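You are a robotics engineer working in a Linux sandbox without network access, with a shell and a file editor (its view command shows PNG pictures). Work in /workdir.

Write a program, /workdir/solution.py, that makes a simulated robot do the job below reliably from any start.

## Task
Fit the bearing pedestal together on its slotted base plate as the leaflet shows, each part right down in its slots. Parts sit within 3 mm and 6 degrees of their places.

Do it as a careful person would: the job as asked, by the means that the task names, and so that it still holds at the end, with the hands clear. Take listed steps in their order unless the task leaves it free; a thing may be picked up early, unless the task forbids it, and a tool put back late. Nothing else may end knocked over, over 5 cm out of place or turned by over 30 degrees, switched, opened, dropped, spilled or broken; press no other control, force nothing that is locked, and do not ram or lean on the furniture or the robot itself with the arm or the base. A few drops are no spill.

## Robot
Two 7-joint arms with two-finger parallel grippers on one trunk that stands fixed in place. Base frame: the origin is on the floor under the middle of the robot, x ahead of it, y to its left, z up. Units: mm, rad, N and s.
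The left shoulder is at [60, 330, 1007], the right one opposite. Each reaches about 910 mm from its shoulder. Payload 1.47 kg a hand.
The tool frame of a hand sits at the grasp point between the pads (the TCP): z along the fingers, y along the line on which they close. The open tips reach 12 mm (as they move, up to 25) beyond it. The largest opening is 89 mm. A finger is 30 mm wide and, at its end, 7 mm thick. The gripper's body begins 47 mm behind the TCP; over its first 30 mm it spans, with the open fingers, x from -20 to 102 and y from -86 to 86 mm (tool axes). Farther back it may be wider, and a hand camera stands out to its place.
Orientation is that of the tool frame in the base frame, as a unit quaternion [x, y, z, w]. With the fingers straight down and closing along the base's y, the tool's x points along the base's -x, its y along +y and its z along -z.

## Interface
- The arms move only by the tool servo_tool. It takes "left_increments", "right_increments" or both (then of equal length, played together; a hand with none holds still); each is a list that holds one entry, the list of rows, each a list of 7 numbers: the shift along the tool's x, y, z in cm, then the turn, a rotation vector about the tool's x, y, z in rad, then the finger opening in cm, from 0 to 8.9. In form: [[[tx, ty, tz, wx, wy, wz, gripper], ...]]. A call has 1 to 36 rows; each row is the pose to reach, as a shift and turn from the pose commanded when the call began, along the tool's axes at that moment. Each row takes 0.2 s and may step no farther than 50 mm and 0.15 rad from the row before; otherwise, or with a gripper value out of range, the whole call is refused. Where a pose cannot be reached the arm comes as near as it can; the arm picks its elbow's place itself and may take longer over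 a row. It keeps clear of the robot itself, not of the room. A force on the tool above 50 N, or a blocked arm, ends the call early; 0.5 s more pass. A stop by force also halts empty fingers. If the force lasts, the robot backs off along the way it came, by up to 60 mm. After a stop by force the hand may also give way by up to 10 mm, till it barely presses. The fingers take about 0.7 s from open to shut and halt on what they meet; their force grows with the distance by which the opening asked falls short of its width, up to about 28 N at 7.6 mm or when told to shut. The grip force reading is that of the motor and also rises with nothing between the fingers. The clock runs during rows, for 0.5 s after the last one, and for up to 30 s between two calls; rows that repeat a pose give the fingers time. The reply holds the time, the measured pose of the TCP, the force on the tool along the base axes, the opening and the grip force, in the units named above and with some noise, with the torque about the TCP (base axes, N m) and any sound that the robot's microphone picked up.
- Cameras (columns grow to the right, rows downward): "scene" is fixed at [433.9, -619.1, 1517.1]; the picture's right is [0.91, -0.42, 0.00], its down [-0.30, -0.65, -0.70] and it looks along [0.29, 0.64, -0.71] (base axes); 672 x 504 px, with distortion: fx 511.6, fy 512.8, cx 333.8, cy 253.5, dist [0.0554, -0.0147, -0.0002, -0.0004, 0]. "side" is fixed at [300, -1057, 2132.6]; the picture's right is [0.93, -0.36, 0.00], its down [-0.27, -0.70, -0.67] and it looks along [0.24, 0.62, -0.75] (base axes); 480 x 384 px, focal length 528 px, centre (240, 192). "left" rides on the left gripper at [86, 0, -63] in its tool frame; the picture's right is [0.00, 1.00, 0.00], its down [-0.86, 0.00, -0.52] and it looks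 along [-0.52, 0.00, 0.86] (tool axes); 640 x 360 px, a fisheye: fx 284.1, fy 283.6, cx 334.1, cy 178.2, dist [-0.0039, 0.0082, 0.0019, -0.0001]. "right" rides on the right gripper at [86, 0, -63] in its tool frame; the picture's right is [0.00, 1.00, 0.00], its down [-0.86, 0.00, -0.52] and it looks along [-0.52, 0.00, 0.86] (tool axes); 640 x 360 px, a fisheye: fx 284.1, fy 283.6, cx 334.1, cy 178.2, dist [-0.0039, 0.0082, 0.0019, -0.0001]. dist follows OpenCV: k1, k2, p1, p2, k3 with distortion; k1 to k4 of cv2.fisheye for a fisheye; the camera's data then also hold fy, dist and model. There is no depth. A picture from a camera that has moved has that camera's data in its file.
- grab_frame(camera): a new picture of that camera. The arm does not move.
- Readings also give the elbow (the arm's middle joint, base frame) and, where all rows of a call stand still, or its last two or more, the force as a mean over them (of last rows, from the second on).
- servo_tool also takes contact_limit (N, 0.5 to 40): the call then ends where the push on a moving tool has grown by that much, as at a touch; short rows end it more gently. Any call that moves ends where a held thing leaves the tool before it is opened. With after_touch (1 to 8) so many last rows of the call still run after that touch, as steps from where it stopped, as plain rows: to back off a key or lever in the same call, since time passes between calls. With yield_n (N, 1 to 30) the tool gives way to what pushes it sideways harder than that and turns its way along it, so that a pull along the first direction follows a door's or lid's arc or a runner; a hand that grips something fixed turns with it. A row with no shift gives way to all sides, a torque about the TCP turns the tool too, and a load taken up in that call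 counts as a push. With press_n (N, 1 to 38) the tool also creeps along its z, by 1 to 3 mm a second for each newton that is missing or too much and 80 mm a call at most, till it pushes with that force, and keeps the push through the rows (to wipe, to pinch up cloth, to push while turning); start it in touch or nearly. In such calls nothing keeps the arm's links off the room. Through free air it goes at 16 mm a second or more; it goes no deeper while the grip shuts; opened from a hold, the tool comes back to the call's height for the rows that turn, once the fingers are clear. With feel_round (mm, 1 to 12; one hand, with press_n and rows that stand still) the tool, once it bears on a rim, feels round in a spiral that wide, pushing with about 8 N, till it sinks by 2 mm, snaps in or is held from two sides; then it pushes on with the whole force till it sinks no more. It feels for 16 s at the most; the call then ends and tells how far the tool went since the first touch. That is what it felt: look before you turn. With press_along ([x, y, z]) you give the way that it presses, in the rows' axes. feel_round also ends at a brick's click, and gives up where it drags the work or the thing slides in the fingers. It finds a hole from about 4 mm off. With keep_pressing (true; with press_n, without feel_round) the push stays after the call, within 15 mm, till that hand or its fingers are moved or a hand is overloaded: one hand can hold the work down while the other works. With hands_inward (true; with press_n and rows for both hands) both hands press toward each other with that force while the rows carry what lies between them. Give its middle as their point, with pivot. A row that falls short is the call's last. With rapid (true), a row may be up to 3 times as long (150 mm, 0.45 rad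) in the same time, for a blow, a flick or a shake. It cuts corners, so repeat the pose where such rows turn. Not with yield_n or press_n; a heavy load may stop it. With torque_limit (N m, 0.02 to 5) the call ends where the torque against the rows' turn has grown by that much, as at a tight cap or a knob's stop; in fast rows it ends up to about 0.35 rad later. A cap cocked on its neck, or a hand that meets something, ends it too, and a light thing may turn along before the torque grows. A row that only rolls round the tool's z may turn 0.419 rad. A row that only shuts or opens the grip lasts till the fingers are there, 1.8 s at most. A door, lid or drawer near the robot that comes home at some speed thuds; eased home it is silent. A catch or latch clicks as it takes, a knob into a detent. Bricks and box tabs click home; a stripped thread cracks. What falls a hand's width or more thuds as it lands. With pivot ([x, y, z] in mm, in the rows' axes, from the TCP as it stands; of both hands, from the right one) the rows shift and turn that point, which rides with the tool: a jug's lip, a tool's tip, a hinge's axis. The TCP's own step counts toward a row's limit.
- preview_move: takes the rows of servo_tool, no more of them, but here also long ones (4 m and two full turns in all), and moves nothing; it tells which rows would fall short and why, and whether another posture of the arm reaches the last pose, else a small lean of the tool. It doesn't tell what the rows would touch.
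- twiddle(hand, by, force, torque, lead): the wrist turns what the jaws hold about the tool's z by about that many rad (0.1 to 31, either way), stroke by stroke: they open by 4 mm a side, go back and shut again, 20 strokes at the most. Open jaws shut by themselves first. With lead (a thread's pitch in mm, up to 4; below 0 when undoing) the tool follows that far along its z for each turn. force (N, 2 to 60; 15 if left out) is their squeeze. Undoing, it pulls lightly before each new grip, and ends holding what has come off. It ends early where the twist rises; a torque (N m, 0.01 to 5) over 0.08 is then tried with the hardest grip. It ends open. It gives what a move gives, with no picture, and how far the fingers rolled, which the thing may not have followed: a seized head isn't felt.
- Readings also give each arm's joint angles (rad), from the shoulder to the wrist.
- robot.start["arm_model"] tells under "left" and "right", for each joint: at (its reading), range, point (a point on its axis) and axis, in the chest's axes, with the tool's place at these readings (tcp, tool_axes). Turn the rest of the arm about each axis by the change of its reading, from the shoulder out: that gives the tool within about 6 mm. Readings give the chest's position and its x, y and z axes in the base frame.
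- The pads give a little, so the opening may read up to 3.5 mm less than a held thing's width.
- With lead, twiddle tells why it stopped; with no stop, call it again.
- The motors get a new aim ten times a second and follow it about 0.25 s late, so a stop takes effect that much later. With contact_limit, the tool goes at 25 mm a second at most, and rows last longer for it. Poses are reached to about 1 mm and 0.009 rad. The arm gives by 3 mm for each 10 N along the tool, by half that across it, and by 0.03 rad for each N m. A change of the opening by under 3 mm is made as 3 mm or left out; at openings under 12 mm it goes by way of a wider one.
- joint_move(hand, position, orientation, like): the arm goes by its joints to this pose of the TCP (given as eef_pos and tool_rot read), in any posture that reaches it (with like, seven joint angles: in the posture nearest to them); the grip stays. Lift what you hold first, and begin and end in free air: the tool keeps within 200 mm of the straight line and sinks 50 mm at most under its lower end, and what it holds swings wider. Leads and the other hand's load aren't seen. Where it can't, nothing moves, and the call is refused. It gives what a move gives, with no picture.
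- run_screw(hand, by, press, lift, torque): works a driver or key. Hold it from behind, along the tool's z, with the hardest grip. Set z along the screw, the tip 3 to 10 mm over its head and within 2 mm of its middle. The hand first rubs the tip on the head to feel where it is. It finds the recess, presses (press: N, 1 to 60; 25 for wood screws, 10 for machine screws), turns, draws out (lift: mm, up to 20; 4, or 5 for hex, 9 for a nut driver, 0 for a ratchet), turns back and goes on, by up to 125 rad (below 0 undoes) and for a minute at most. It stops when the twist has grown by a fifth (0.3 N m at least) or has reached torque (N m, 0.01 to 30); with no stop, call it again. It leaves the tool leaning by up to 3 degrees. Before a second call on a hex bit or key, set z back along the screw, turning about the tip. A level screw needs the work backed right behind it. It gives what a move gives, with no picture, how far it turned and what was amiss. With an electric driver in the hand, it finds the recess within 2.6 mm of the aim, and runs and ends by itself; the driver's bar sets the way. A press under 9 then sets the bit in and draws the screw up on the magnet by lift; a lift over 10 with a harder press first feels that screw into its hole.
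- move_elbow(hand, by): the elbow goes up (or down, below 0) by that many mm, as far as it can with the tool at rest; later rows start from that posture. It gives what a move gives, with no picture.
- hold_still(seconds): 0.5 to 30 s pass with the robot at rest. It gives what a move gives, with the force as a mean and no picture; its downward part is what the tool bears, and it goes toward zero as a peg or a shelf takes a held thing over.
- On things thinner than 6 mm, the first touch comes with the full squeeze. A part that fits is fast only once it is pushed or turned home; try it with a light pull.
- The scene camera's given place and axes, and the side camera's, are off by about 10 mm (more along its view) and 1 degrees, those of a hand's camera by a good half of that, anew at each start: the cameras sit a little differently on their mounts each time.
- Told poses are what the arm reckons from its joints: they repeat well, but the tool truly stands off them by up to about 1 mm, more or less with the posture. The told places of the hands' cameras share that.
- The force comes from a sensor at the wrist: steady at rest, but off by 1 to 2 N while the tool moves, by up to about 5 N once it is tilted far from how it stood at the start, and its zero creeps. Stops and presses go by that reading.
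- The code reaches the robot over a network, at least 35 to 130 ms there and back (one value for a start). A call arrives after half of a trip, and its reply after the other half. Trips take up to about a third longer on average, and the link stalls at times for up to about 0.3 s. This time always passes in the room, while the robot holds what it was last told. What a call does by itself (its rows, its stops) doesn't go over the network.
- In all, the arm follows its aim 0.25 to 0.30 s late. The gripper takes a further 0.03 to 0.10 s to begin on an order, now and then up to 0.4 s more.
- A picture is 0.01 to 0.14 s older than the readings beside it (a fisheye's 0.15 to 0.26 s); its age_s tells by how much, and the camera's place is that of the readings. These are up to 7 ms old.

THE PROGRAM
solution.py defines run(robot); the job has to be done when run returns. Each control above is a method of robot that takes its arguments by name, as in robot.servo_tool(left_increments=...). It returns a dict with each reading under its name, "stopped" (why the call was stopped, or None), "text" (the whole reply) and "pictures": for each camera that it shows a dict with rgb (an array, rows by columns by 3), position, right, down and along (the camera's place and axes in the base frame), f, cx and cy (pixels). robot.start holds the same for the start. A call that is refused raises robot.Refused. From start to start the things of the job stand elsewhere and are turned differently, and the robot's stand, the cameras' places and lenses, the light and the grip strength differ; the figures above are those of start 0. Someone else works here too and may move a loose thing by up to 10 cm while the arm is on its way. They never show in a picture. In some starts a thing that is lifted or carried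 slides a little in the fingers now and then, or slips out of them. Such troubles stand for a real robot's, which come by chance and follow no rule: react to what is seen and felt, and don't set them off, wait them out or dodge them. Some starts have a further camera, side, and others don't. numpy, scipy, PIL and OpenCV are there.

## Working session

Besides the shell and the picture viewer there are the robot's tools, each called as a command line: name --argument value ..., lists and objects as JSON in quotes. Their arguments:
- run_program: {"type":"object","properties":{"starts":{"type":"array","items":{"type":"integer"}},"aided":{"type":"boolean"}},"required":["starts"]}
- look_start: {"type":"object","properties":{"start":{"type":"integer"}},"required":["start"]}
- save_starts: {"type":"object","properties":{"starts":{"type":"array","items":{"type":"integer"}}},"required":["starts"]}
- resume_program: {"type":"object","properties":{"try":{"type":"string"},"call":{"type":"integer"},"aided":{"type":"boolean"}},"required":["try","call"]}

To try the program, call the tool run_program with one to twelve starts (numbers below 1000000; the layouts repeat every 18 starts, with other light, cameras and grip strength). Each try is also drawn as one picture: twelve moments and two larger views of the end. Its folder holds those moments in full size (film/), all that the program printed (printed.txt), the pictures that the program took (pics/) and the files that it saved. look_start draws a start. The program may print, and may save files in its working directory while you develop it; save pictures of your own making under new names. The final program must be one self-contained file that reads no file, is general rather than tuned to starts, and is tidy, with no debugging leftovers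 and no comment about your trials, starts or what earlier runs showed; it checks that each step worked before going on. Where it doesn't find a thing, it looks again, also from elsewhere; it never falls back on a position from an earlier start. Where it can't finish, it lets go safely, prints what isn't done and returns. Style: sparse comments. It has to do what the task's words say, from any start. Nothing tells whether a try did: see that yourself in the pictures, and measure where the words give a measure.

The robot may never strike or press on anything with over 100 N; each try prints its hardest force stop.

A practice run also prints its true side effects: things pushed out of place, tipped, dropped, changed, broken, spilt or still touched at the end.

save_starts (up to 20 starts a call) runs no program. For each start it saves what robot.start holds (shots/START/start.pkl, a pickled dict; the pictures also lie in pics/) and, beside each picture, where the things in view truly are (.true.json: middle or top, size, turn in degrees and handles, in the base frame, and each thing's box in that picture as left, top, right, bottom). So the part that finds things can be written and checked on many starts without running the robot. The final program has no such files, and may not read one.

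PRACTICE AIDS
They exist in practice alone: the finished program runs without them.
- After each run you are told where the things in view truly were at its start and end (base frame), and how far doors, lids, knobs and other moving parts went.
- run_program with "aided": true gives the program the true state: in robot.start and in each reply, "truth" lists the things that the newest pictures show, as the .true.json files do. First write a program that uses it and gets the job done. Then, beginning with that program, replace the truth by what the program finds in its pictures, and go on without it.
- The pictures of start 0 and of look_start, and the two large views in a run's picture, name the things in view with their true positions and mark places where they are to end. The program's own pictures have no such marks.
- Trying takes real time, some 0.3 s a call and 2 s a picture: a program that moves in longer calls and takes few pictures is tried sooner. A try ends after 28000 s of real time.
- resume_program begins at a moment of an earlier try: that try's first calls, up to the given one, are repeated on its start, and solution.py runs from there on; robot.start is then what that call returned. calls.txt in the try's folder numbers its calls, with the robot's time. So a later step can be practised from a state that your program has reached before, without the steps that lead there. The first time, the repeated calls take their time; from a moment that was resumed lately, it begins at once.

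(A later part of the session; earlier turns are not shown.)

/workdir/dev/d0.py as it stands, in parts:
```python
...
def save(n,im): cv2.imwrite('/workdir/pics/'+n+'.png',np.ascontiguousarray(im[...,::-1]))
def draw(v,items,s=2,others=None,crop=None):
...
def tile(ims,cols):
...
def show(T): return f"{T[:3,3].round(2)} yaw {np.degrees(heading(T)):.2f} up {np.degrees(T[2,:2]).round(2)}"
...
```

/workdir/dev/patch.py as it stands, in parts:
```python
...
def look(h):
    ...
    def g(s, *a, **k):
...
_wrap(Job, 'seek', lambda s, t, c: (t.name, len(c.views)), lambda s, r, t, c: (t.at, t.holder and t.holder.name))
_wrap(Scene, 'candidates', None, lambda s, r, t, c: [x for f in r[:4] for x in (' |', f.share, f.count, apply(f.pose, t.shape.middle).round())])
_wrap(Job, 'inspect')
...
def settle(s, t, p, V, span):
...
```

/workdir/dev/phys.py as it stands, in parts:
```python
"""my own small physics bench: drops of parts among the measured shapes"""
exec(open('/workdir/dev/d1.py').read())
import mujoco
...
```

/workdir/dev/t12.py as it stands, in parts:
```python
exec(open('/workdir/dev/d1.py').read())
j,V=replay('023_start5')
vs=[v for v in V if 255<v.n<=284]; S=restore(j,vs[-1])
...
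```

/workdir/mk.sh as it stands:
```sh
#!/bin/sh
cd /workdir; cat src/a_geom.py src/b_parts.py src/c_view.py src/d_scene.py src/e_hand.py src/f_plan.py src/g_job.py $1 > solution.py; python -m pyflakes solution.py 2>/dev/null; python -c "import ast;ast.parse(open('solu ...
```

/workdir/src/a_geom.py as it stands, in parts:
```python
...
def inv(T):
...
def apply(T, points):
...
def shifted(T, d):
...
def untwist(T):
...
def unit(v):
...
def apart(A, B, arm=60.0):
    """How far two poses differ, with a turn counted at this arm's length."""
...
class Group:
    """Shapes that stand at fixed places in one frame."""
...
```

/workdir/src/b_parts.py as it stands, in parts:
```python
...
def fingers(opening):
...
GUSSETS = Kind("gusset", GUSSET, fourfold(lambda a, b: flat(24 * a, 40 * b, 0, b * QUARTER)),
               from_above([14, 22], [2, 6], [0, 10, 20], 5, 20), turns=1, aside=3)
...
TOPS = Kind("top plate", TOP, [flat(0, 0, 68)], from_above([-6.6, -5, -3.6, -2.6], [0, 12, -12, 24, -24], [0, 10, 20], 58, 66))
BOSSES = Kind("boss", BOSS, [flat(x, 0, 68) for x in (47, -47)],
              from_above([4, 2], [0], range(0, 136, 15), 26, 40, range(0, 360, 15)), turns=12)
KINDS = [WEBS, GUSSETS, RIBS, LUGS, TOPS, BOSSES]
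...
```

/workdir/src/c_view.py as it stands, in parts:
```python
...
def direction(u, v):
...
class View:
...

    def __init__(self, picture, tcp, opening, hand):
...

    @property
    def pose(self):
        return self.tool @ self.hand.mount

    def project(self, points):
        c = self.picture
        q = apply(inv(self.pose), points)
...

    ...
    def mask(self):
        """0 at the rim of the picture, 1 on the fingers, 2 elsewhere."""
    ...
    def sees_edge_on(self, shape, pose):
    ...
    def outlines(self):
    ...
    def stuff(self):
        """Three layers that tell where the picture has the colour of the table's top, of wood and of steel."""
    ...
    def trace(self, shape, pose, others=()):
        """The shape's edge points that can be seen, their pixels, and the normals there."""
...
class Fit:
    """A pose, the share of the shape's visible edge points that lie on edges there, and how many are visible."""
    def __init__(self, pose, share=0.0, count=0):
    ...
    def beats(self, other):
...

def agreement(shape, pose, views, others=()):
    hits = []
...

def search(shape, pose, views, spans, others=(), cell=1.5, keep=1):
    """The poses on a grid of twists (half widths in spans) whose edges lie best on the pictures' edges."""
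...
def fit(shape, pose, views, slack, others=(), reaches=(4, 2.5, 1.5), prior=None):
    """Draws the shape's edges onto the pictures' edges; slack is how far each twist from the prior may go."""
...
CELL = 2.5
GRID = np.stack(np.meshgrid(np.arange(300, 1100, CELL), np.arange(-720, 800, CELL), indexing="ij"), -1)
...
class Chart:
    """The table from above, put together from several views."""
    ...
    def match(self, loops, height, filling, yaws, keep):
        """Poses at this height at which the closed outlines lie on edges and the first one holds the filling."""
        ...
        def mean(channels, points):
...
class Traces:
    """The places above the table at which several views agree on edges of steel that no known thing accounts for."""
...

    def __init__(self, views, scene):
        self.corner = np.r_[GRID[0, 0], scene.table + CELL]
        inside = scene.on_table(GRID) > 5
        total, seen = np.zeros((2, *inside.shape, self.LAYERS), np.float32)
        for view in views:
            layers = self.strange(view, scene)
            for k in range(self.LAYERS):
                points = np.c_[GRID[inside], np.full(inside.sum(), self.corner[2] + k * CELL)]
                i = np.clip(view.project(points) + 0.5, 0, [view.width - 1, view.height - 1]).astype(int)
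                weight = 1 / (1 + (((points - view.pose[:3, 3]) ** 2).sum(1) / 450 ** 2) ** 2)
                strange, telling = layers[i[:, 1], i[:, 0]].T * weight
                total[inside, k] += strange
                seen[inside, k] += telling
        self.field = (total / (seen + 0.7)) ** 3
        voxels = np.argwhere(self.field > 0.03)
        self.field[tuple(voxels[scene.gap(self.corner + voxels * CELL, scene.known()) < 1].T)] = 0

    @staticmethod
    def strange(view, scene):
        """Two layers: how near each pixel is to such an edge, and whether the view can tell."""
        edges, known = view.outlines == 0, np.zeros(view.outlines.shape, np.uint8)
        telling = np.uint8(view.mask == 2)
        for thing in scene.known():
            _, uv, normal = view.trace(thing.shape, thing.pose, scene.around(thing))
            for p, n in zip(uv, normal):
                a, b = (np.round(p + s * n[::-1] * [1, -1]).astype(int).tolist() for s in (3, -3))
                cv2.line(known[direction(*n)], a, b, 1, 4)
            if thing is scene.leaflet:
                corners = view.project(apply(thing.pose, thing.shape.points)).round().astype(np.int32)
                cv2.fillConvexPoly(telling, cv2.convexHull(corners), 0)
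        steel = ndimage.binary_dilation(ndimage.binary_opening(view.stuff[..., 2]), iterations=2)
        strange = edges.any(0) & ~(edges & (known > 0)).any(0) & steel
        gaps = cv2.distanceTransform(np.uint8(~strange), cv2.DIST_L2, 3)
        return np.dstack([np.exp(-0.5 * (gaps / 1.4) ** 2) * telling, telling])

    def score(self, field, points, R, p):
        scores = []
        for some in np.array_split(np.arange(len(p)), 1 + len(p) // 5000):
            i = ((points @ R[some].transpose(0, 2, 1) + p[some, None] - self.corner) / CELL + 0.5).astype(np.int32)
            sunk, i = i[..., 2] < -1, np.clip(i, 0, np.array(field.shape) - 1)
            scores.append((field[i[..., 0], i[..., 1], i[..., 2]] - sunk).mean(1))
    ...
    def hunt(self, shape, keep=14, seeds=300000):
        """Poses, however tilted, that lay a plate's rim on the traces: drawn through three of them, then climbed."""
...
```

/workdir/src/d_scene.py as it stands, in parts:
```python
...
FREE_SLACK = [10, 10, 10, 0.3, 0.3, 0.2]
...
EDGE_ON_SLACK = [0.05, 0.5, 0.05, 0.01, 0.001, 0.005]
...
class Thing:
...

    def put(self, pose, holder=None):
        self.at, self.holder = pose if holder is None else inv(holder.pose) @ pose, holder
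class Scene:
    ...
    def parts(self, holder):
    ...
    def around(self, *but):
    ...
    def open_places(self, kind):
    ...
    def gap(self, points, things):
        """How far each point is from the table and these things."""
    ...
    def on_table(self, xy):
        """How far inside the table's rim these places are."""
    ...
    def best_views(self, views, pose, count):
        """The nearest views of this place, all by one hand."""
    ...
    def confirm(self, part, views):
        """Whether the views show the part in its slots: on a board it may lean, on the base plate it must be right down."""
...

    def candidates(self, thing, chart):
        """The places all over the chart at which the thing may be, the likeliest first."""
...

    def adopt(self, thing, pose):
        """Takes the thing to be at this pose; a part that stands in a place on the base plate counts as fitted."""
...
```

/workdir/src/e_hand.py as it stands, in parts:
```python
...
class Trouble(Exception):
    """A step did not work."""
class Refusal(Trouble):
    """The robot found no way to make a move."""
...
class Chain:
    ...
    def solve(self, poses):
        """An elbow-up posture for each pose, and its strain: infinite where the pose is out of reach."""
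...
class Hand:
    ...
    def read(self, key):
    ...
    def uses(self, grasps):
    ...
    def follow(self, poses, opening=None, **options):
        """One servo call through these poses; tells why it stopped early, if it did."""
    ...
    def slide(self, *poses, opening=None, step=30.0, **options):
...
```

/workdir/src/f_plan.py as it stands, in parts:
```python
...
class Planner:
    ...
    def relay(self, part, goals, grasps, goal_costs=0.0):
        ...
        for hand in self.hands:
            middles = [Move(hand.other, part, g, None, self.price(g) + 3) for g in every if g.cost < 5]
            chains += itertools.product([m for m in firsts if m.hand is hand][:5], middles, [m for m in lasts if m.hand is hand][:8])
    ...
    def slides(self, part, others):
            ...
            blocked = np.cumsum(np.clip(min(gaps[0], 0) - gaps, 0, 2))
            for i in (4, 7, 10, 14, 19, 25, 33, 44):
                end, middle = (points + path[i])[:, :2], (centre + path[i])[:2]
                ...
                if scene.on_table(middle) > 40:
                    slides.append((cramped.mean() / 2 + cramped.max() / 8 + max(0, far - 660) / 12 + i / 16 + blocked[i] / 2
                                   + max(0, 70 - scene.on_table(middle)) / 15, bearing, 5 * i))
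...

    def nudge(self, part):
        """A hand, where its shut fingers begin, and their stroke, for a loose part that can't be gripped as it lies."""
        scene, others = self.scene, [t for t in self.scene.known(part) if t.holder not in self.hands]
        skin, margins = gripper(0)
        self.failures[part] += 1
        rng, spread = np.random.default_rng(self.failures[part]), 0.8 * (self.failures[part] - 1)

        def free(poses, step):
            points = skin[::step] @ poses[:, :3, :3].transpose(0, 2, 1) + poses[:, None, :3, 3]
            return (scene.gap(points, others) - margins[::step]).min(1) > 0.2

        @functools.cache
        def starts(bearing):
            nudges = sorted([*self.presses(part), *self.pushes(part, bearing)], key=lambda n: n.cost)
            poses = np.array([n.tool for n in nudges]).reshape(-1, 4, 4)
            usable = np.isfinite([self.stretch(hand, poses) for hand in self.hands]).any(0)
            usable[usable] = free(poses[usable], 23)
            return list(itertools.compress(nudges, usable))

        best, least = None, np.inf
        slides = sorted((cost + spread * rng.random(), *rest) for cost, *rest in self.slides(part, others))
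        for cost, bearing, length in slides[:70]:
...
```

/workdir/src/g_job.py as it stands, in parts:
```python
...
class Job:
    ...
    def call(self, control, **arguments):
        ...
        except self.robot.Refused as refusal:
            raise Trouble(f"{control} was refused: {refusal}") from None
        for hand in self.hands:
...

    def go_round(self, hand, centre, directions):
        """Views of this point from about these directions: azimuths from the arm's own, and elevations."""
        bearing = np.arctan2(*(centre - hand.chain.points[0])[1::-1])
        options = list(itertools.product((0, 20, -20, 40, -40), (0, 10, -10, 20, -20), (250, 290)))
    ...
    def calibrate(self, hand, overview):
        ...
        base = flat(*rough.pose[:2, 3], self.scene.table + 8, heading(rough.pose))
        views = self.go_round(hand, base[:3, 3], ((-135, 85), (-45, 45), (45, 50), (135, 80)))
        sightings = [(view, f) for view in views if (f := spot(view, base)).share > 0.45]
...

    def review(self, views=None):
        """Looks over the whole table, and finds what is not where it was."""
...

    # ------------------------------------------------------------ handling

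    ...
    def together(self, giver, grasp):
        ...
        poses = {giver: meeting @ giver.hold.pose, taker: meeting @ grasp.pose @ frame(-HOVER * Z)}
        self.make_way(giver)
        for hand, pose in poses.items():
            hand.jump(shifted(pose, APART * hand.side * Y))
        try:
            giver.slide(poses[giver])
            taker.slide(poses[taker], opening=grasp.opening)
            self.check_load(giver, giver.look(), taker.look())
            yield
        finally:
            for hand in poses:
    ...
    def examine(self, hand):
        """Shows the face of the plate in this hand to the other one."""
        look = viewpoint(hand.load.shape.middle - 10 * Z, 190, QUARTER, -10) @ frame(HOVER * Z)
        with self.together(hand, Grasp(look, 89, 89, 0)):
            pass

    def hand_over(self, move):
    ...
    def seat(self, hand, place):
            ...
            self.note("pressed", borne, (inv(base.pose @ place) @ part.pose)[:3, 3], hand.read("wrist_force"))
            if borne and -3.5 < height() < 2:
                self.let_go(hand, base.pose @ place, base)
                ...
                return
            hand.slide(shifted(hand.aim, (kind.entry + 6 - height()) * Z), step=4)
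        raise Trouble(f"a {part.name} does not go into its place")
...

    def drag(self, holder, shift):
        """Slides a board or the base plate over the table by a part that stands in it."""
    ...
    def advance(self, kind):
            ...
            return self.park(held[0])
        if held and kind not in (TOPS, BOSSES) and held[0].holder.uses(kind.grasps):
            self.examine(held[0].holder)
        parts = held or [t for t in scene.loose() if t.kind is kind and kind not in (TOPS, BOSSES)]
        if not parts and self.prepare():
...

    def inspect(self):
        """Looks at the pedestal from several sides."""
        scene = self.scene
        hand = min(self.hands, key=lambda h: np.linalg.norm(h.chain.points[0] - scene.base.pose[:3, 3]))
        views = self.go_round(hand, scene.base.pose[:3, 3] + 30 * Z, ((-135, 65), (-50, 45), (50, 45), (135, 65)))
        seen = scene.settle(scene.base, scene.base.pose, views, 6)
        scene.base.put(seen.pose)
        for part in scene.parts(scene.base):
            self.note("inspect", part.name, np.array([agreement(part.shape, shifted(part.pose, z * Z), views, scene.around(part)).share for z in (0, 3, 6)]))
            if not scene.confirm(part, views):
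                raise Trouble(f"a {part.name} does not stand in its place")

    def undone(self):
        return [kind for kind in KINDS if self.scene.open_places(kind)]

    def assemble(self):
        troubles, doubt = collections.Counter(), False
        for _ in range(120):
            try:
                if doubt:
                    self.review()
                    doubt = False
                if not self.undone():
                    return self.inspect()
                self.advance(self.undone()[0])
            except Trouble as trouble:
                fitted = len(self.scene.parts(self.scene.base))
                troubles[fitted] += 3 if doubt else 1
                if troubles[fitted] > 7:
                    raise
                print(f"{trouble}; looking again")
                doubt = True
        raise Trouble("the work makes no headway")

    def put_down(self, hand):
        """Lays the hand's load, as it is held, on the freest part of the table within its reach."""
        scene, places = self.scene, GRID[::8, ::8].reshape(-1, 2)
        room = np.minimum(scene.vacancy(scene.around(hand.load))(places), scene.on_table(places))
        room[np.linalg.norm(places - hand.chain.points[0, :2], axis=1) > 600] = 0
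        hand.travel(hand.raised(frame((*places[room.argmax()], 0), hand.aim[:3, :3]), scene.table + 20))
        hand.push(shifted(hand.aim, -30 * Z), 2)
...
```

View /workdir/pics/a.png

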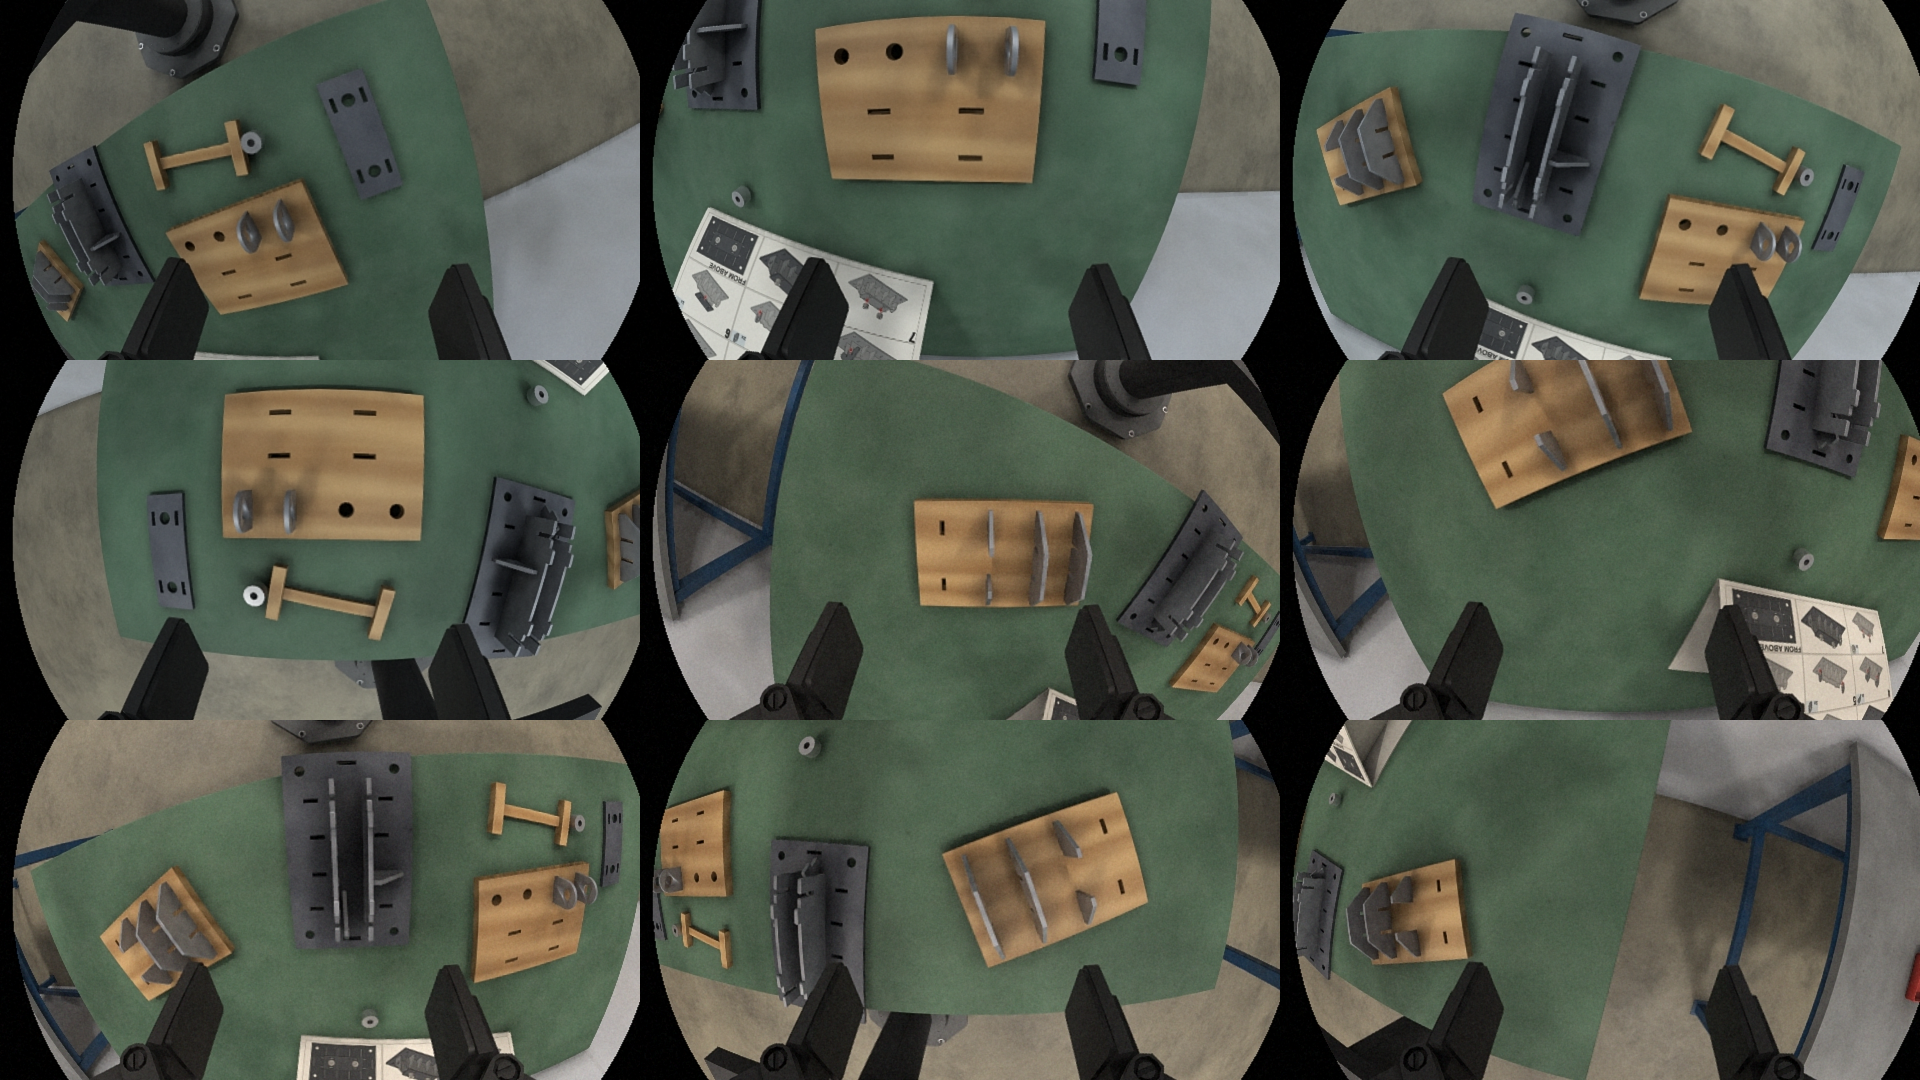

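View /workdir/pics/b.png

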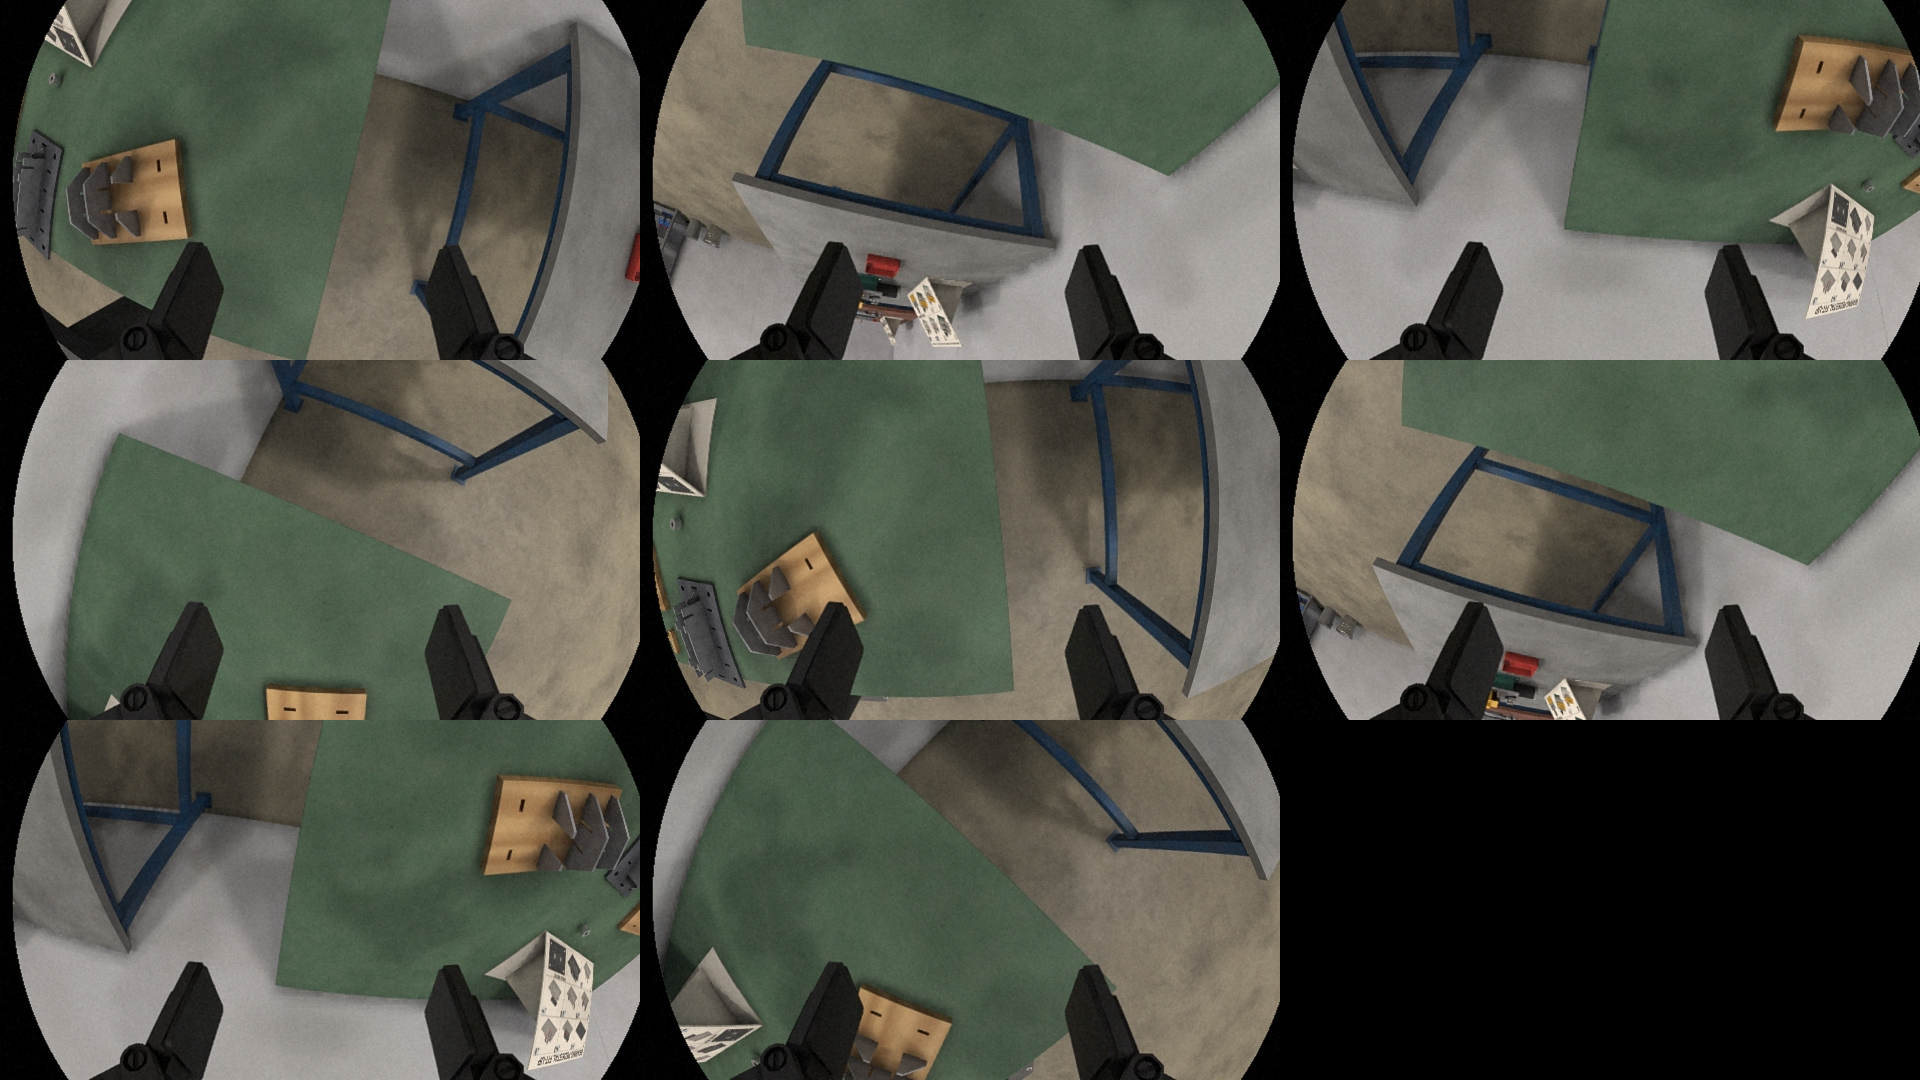

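```bash
cd /workdir; cat > dev/ed.py <<'EOF'
def sub(path, old, new, count=1):
    path='/workdir/'+path
    s=open(path).read(); assert s.count(old)>=1, (path, old); assert count!=1 or s.count(old)==1, (path, old, s.count(old)); open(path,'w').write(s.replace(old,new))
def between(path, start, end, new):
    path='/workdir/'+path
    s=open(path).read(); assert s.count(start)==1,(start,s.count(start)); i=s.index(start); k=s.index(end,i+1) if end else len(s); open(path,'w').write(s[:i]+new+s[k:])
A,B,C,D,E,F,G=(f'src/{n}.py' for n in ('a_geom','b_parts','c_view','d_scene','e_hand','f_plan','g_job'))
EOF
python - <<'EOF'
exec(open('/workdir/dev/ed.py').read())
between(C,'def agreement(','def search(','''def agreement(shape, pose, views, others=(), explained=None):
    """explained holds, for each view, the edges that count neither way."""
    hits = []
    for view in views:
        _, uv, normal = view.trace(shape, pose, others)
        where = direction(*normal.T), *np.round(uv[:, ::-1]).astype(int).T
        hit = view.outlines[where] < 1.2
        hits.extend(hit[~(hit & explained[view][where])] if explained else hit)
    return Fit(pose, np.mean(hits), len(hits)) if len(hits) >= 12 else Fit(pose)


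''')
between(C,'    def __init__(self, views, scene):\n        self.corner','    def score(self, field','''    def __init__(self, views, scene):
        self.corner, self.explained = np.r_[GRID[0, 0], scene.table + CELL], {}
        inside = scene.on_table(GRID) > 5
        total, seen = np.zeros((2, *inside.shape, self.LAYERS), np.float32)
        for view in views:
            layers = self.strange(view, scene)
            for k in range(self.LAYERS):
                points = np.c_[GRID[inside], np.full(inside.sum(), self.corner[2] + k * CELL)]
                i = np.clip(view.project(points) + 0.5, 0, [view.width - 1, view.height - 1]).astype(int)
                weight = 1 / (1 + (((points - view.pose[:3, 3]) ** 2).sum(1) / 450 ** 2) ** 2)
                strange, telling = layers[i[:, 1], i[:, 0]].T * weight
                total[inside, k] += strange
                seen[inside, k] += telling
        self.field = (total / (seen + 0.7)) ** 3
        voxels = np.argwhere(self.field > 0.03)
        self.field[tuple(voxels[scene.gap(self.corner + voxels * CELL, scene.known()) < 1].T)] = 0

    def strange(self, view, scene):
        """Two layers: how near each pixel is to such an edge, and whether the view can tell."""
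        edges, known = view.outlines == 0, np.zeros(view.outlines.shape, np.uint8)
        telling = np.zeros(view.mask.shape, np.uint8)
        rim = np.linspace(scene.outline, np.roll(scene.outline, -1, 0), 40, axis=1).reshape(-1, 2)
        cv2.fillPoly(telling, [view.project(np.c_[rim, np.full(len(rim), scene.table)]).round().astype(np.int32)], 1)
        telling = cv2.erode(telling, np.ones((11, 11), np.uint8))
        for thing in scene.known():
            _, uv, normal = view.trace(thing.shape, thing.pose, scene.around(thing))
            for p, n in zip(uv, normal):
                a, b = (np.round(p + s * n[::-1] * [1, -1]).astype(int).tolist() for s in (3, -3))
                cv2.line(known[direction(*n)], a, b, 1, 4)
            if thing.kind is None:
                corners = view.project(apply(thing.pose, thing.shape.points)).round().astype(np.int32)
                cv2.fillConvexPoly(telling, cv2.convexHull(corners), int(thing is not scene.leaflet))
        telling &= view.mask == 2
        self.explained[view] = (known | np.roll(known, 1, 0) | np.roll(known, -1, 0) | 1 - telling) > 0
        steel = ndimage.binary_dilation(ndimage.binary_opening(view.stuff[..., 2]), iterations=2)
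        strange = edges.any(0) & ~(edges & (known > 0)).any(0) & steel & (telling > 0)
        gaps = cv2.distanceTransform(np.uint8(~strange), cv2.DIST_L2, 3)
        return np.dstack([np.exp(-0.5 * (gaps / 1.4) ** 2) * telling, telling])

''')
between(D,'    def candidates(','    def adopt(','''    def candidates(self, thing, chart, hint=None):
        """The places all over the chart at which the thing may be, the likeliest first."""
        guesses = self.guesses(thing, chart) if thing.kind in (None, TOPS, BOSSES) else []
        fits = [self.settle(thing, pose, self.best_views(chart.views, pose, 3), 5 if thing.kind else 10) for pose in guesses]
        fits = [f for f in fits if thing.kind is None or self.rests(thing, f.pose)]
        if thing.kind and not any(f.sure for f in fits):
            traces, others = Traces(chart.views, self), self.around(thing)
            poses, fits = [f.pose for f in fits] + traces.hunt(thing.shape) + [hint] * (hint is not None), []
            for pose in poses:
                views = self.best_views(chart.views, pose, 4)
                pose = fit(thing.shape, pose, views, FREE_SLACK, others).pose
                if self.rests(thing, pose):
                    fits.append(agreement(thing.shape, pose, views, others, traces.explained))
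        return sorted((f for f in fits if f.share > 0.3), key=lambda f: -f.merit)

    def rests(self, part, pose):
        """Whether the part has room at this pose, and is borne so that it would stay there."""
        points = apply(pose, part.shape.points)
        gaps = self.gap(points, self.known(part))
        contacts = np.float32(points[gaps < 4, :2] - apply(pose, part.shape.middle)[:2])
        return np.mean(gaps < -1.5) < 0.2 and len(contacts) and cv2.pointPolygonTest(cv2.convexHull(contacts), (0, 0), True) > -12

''')
sub(D,'''    def put(self, pose, holder=None):''','''    @property
    def least_share(self):
        """How much of its edges has to show for it to count as seen."""
        return 0.38 if self.kind is BOSSES else 0.47

    def put(self, pose, holder=None):''')

sub(G,'raise Trouble(f"{control} was refused','raise Refusal(f"{control} was refused')
sub(G,'''    def go_round(self, hand, centre, directions):
        """Views of this point from about these directions: azimuths from the arm's own, and elevations."""
''','''    def go_round(self, centre, directions=((-120, 80), (-40, 55), (40, 55), (120, 80)), hand=None):
        """Views of this point from about these directions: azimuths from the arm's own, and elevations."""
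        hand = hand or min((h for h in self.hands if not h.load), key=lambda h: np.linalg.norm(h.chain.points[0] - centre))
''')
sub(G,'self.go_round(hand, base[:3, 3], ((-135, 85), (-45, 45), (45, 50), (135, 80)))','self.go_round(base[:3, 3], ((-135, 85), (-45, 45), (45, 50), (135, 80)), hand)')
between(G,'    def review(','    # ------------------------------------------------------------ handling','''    def further_views(self):
        """More and more views, for as long as something is missing."""
        yield []
        for holder in (self.scene.base, None, self.scene.large, self.scene.small):
            if holder is None:
                yield [v for hand in self.hands[::-1] for v in self.pictures(hand, CLOSER)]
            elif holder.at is not None:
                yield self.go_round(holder.at[:3, 3])

    def review(self, views=None):
        """Looks over the whole table, and finds what is not where it was."""
        scene = self.scene
        views = views or [v for hand in self.hands for v in self.pictures(hand, OVERVIEW)]
        for thing in scene.things:
            if thing.holder is None and thing.at is not None:
                seen = scene.settle(thing, thing.at, scene.best_views(views, thing.at, 3), 6)
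                if seen.count > 50:
                    thing.put(seen.pose if seen.share > thing.least_share else None)
        for more in self.further_views():
            views += more
            chart = Chart(views, scene.table)
            for thing in scene.things:
                if thing.at is None and thing.kind is None:
                    self.seek(thing, chart)
                for part in scene.parts(thing) if thing.at is not None else ():
                    if not scene.confirm(part, scene.best_views(views, thing.pose, 4)) and part.holder:
                        part.put(None)
            for part in scene.things:
                if part.at is None and part.kind:
                    self.seek(part, chart)
            missing = [t for t in scene.things if t.at is None and t not in (scene.rest, scene.leaflet)]
            if not missing:
                return
        raise Trouble(f"a {missing[0].name} was not found")

    def seek(self, thing, chart):
        """Finds the thing on the chart, with a closer look where that leaves a doubt."""
        scene, looked = self.scene, []
        for seen in scene.candidates(thing, chart):
            centre = apply(seen.pose, thing.shape.middle)
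            if thing.kind is None:
                if seen.share > 0.45 and seen.count > 50:
                    return scene.adopt(thing, seen.pose)
            elif seen.sure and thing.kind in (TOPS, BOSSES):
                return scene.adopt(thing, seen.pose)
            elif len(looked) < 2 and all(np.linalg.norm(centre - other) > 50 for other in looked):
                looked.append(centre)
                if self.look_closer(thing, seen.pose):
                    return

    def look_closer(self, part, pose):
        """Looks for the part at about this pose from all sides; tells whether it is there."""
        scene, views = self.scene, self.go_round(apply(pose, part.shape.middle))
        for thing in scene.known():
            if thing in (scene.base, scene.large, scene.small) and np.linalg.norm((thing.pose - pose)[:3, 3]) < 220:
                seen = scene.settle(thing, thing.pose, views, 4)
                if seen.share > 0.55 and seen.count > 200:
                    thing.put(seen.pose)
        fits = scene.candidates(part, Chart(views, scene.table), pose)
        if fits and fits[0].share > part.least_share and fits[0].count > 40:
            scene.adopt(part, fits[0].pose)
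        return part.at is not None

    def locate(self, thing, view, span=6):
        for wider in (0, 4):
            seen = self.scene.settle(thing, shifted(thing.pose, wider / 2 * Z), [view], span + wider)
            if seen.share > thing.least_share + 0.03 and seen.count > 30:
                return thing.put(seen.pose)
        raise Trouble(f"the {thing.name} is not where it was")

    def check_load(self, hand, *views):
        """Measures how the part sits in the fingers; tells whether it has slid in them."""
        part = hand.load
        held, others = Group([(part.shape, part.at)]), [*self.scene.around(part), (fingers(hand.grasp.width), hand.pose)]
        edge_on = all(view.sees_edge_on(part.shape, part.pose) for view in views)
        slack = EDGE_ON_SLACK if edge_on else [1, 0.5, 1, 0.01, 0.02, 0.005]
        seen, slid = fit(held, hand.pose, views, slack, others), Fit(hand.pose)
        if not edge_on and seen.share < 0.72:
            down = -9 * unit(hand.pose[2, :3] * [1, 0, 1]) @ hand.pose[:3, :3].T
            start = search(held, shifted(hand.pose, down), views, [15, 0, 18, 0, 0.45, 0], others, 1.8)[0]
            slid = fit(held, start, views, slack, others)
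        self.note("held", seen.share, seen.count, untwist(inv(hand.pose) @ seen.pose), slid.share, slid.count, untwist(inv(hand.pose) @ slid.pose))
        seen = slid if slid.beats(seen) else seen
        if seen.share > 0.5:
            part.put(seen.pose @ part.at, hand)
        return seen.share > 0.5 and apart(seen.pose, hand.pose) > 2

''')
sub(G,'''            hand.jump(shifted(pose, APART * hand.side * Y))
        try:
''','''            pose = shifted(pose, APART * hand.side * Y)
            hand.jump(pose, hand.chain.solve(pose)[0][0])
        try:
''')
sub(G,'''        self.make_way(giver)
        for hand, pose in poses.items():''','''        self.make_way(giver)
        self.active = None
        for hand, pose in poses.items():''')
sub(G,'''            self.check_load(giver, giver.look(), taker.look())
            yield
''','''            yield self.check_load(giver, giver.look(), taker.look())
''')
sub(G,'''        """Shows the face of the plate in this hand to the other one."""''','''        """Shows the face of the plate in this hand to the other one; tells whether it has slid."""''')
sub(G,'''89, 89, 0)):
            pass
''','''89, 89, 0)) as slid:
            return slid
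''')
between(G,'''            if borne and -3.5 < height() < 2:''','''            hand.slide(shifted(hand.aim, (kind.entry + 6 - height())''','''            home = -3.5 < height() < 3
            if borne and (home or kind not in (TOPS, BOSSES) and height() < 24 and hand.caught()):
                self.let_go(hand, base.pose @ place, base)
                view = hand.look()
                self.locate(base, view)
                if not home or not self.scene.confirm(part, [view]):
                    self.inspect()
                return
''')
between(G,'    def nudge(','    def drag(','''    def nudge(self, part):
        """Slides a part that can't be gripped where it lies, with the shut fingers on it or behind it."""
        way = self.planner.nudge(part)
        if way is None:
            raise Trouble(f"there is no way to get at a {part.name}")
        hand, nudge, stroke = way
        hand.travel(shifted(nudge.tool, 30 * Z), 0)
        met = hand.push(shifted(nudge.tool, -10 * nudge.presses * Z), 2)
        if nudge.presses and met:
            path = [shifted(hand.aim, stroke * s) for s in np.linspace(0, 1, 26)]
            hand.follow([hand.aim] * 8 + path + path[-1:], press_n=13, press_along=(-hand.aim[2, :3]).tolist())
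        elif not nudge.presses:
            hand.slide(shifted(hand.aim, stroke), step=2, contact_limit=6)
        moved = (hand.aim - nudge.tool)[:3, 3] * [1, 1, 0] - nudge.lead * unit(stroke)
        self.note("nudged", met, moved, (hand.pose - nudge.tool)[:3, 3], hand.read("wrist_force"))
        hand.slide(shifted(hand.aim, 12 * Z - 2 * unit(stroke)), shifted(hand.aim, HOVER * Z), step=12)
        pose, part.at = shifted(part.pose, moved), None
        if not self.look_closer(part, pose):
            raise Trouble(f"a {part.name} is not where it was slid")

''')
sub(G,'''        if held and kind not in (TOPS, BOSSES) and held[0].holder.uses(kind.grasps):
            self.examine(held[0].holder)
''','')
between(G,'    def inspect(','    def put_down(','''    def inspect(self):
        """Looks at the pedestal from several sides."""
        scene = self.scene
        views = self.go_round(scene.base.pose[:3, 3] + 30 * Z, ((-135, 65), (-50, 45), (50, 45), (135, 65)))
        scene.base.put(scene.settle(scene.base, scene.base.pose, views, 6).pose)
        for part in scene.parts(scene.base):
            self.note("inspect", part.name, np.array([agreement(part.shape, shifted(part.pose, z * Z), views, scene.around(part)).share for z in (0, 3, 6)]))
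            if not scene.confirm(part, views):
                part.put(None if part.holder else part.at)
                raise Trouble(f"a {part.name} does not stand in its place")

    def undone(self):
        return [kind for kind in KINDS if self.scene.open_places(kind)]

    def take_stock(self):
        """After a trouble: a plate in hand may have slid, or else things on the table may have moved."""
        holding = [hand for hand in self.hands if hand.load and hand.grasp.width < 10]
        if not any(map(self.examine, holding)):
            self.review()

    def assemble(self):
        spent, doubt = collections.Counter(), False
        while True:
            fitted, trouble = len(self.scene.parts(self.scene.base)), None
            try:
                if doubt:
                    self.take_stock()
                if not self.undone():
                    return self.inspect()
                self.advance(self.undone()[0])
            except Trouble as caught:
                trouble = caught
            doubt = trouble is not None
            spent[fitted] += 1 + doubt
            if spent[fitted] > 30:
                raise trouble or Trouble("the work makes no headway")
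            if doubt:
                print(f"{trouble}; looking again")

''')
sub(F,'for i in (4, 7, 10, 14, 19, 25, 33, 44):','for i in (7, 10, 14, 19, 25, 33, 44):')
sub(F,'+ i / 16 + blocked[i] / 2','+ blocked[i] / 2 + i / 16 / self.failures[part]')
sub(F,"for g in every if g.cost < 5]","for g in every if g.cost < 5 and g.width < 10]")
EOF
sed -i "s/_wrap(Planner, 'nudge'.*/_wrap(Planner, 'nudge', None, lambda s, r, p: (r[0].name, r[1].presses, r[1].tool, r[1].lead, r[2]) if r else (None,))/; s/lambda s, r, t, c: \[x for f in r/lambda s, r, t, c, h=None: [x for f in r/" dev/patch.py; ./mk.sh dev/patch.py
(python dev/rescue.py 0 > /tmp/r0.txt 2>&1 &) 
cat > dev/t14.py <<'EOF'
exec(open('/workdir/dev/d1.py').read())
j,V=replay('023_start5')
A=[v for v in V if 255<v.n<=284]; S=restore(j,A[-1])
for t in S.things:
    if t.holder is None and t.at is not None:
        f=S.settle(t,t.at,S.best_views(A,t.at,3),6); t.put(f.pose); print(t.name,f.share,f.count)
for t in S.things:
    if t.holder is not None: print(t.name,S.confirm(t,S.best_views(A,t.holder.pose,4)))
t=[t for t in S.things if t.at is None][0]; t0=time.time()
fits=S.candidates(t,Chart(A,740)); print(time.time()-t0)
for f in fits: print(round(f.share,2),f.count,apply(f.pose,t.shape.middle).round(),show(f.pose))
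EOF
python dev/t14.py
```

```text
2054 solution.py
leaflet 0.8514851485148515 101
base plate 0.7685123415610406 2998
large board 0.8189457601222307 1309
small board 0.8047928107838243 2003
top plate 0.8694418164616841 1057
plate rest 0.7950530035335689 849
boss 0.7880184331797235 217
boss 0.764102564102564 195
web True
web True
lug True
lug True
rib True
rib True
gusset True
gusset True
gusset False
18.144723892211914
0.46 249 [627. -46. 767.] [644.56 -48.21 754.37] yaw 173.94 up [-40.    -0.15]
0.44 187 [634. -47. 769.] [627.22 -46.44 748.23] yaw -5.53 up [-8.71 -0.14]
0.41 224 [620. -46. 768.] [641.63 -47.96 771.62] yaw 175.52 up [54.    0.56]
0.31 212 [623. -42. 767.] [615.83 -43.92 786.89] yaw 163.23 up [-26.91   8.85]
```

```bash
cd /workdir; cat > dev/t14.py <<'EOF'
exec(open('/workdir/dev/d1.py').read())
j,V=replay('023_start5')
A=[v for v in V if 255<v.n<=284]; S=restore(j,A[-1])
for t in S.things:
    if t.holder is None and t.at is not None:
        f=S.settle(t,t.at,S.best_views(A,t.at,3),6); t.put(f.pose)
g=[t for t in S.parts(S.base) if t.kind is GUSSETS][0]; W=S.best_views(A,S.base.pose,4); print([v.n for v in W], show(g.at))
for v in A:
    f=agreement(g.shape,g.pose,[v],S.around(g)); print(v.n,round(f.share,2),f.count)
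f=S.match(g,g.pose,W,[4,4,4,.1,.1,.1],FREE_SLACK); print(f.share,f.count,untwist(inv(g.pose)@f.pose))
f=fit(g.shape,g.pose,W,SLOT_SLACK,S.around(g),reaches=(1.5,)); print(f.share,f.count)
save('a',tile([draw(v,[(g.shape,g.pose)],5,S.around(g),(400,400)) for v in A],4))
EOF
python dev/t14.py; cat /tmp/r0.txt
```

```text
[281, 284, 274] [-24. -40.   0.] yaw -90.00 up [-0. -0.]
259 0.48 84
263 0.05 62
266 0.7 79
269 0.07 84
274 0.0 0
278 0.0 0
281 0.75 57
284 0.84 25
0.7358490566037735 106 [-1.02444828  2.40197599  5.59717262 -0.01923203  0.009627    0.01272523]
0.7804878048780488 82
20 top plate tilt base+,plate True ['S38>31', 'S38>31', 'S38>30', 'S38>31', 'S38>32'] 18s
58 gusset flat board,board+ True ['S99>74'] 1s
62 gusset flat  True ['P35>33'] 1sTraceback (most recent call last):
  File "/workdir/dev/t14.py", line 12, in <module>
    save('a',tile([draw(v,[(g.shape,g.pose)],5,S.around(g),(400,400)) for v in A],4))
             ~~~~^^^^^^^^^^^^^^^^^^^^^^^^^^^^^^^^^^^^^^^^^^^^^^^^^^^^^^^^^^^^^^^^^^^
  File "<string>", line 27, in tile
    return _nx.concatenate(arrs, 1, dtype=dtype, casting=casting)
           ~~~~~~~~~~~~~~~^^^^^^^^^^^^^^^^^^^^^^^^^^^^^^^^^^^^^^^
ValueError: all the input array dimensions except for the concatenation axis must match exactly, but along dimension 0, the array at index 0 has size 1800 and the array at index 1 has size 400
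```

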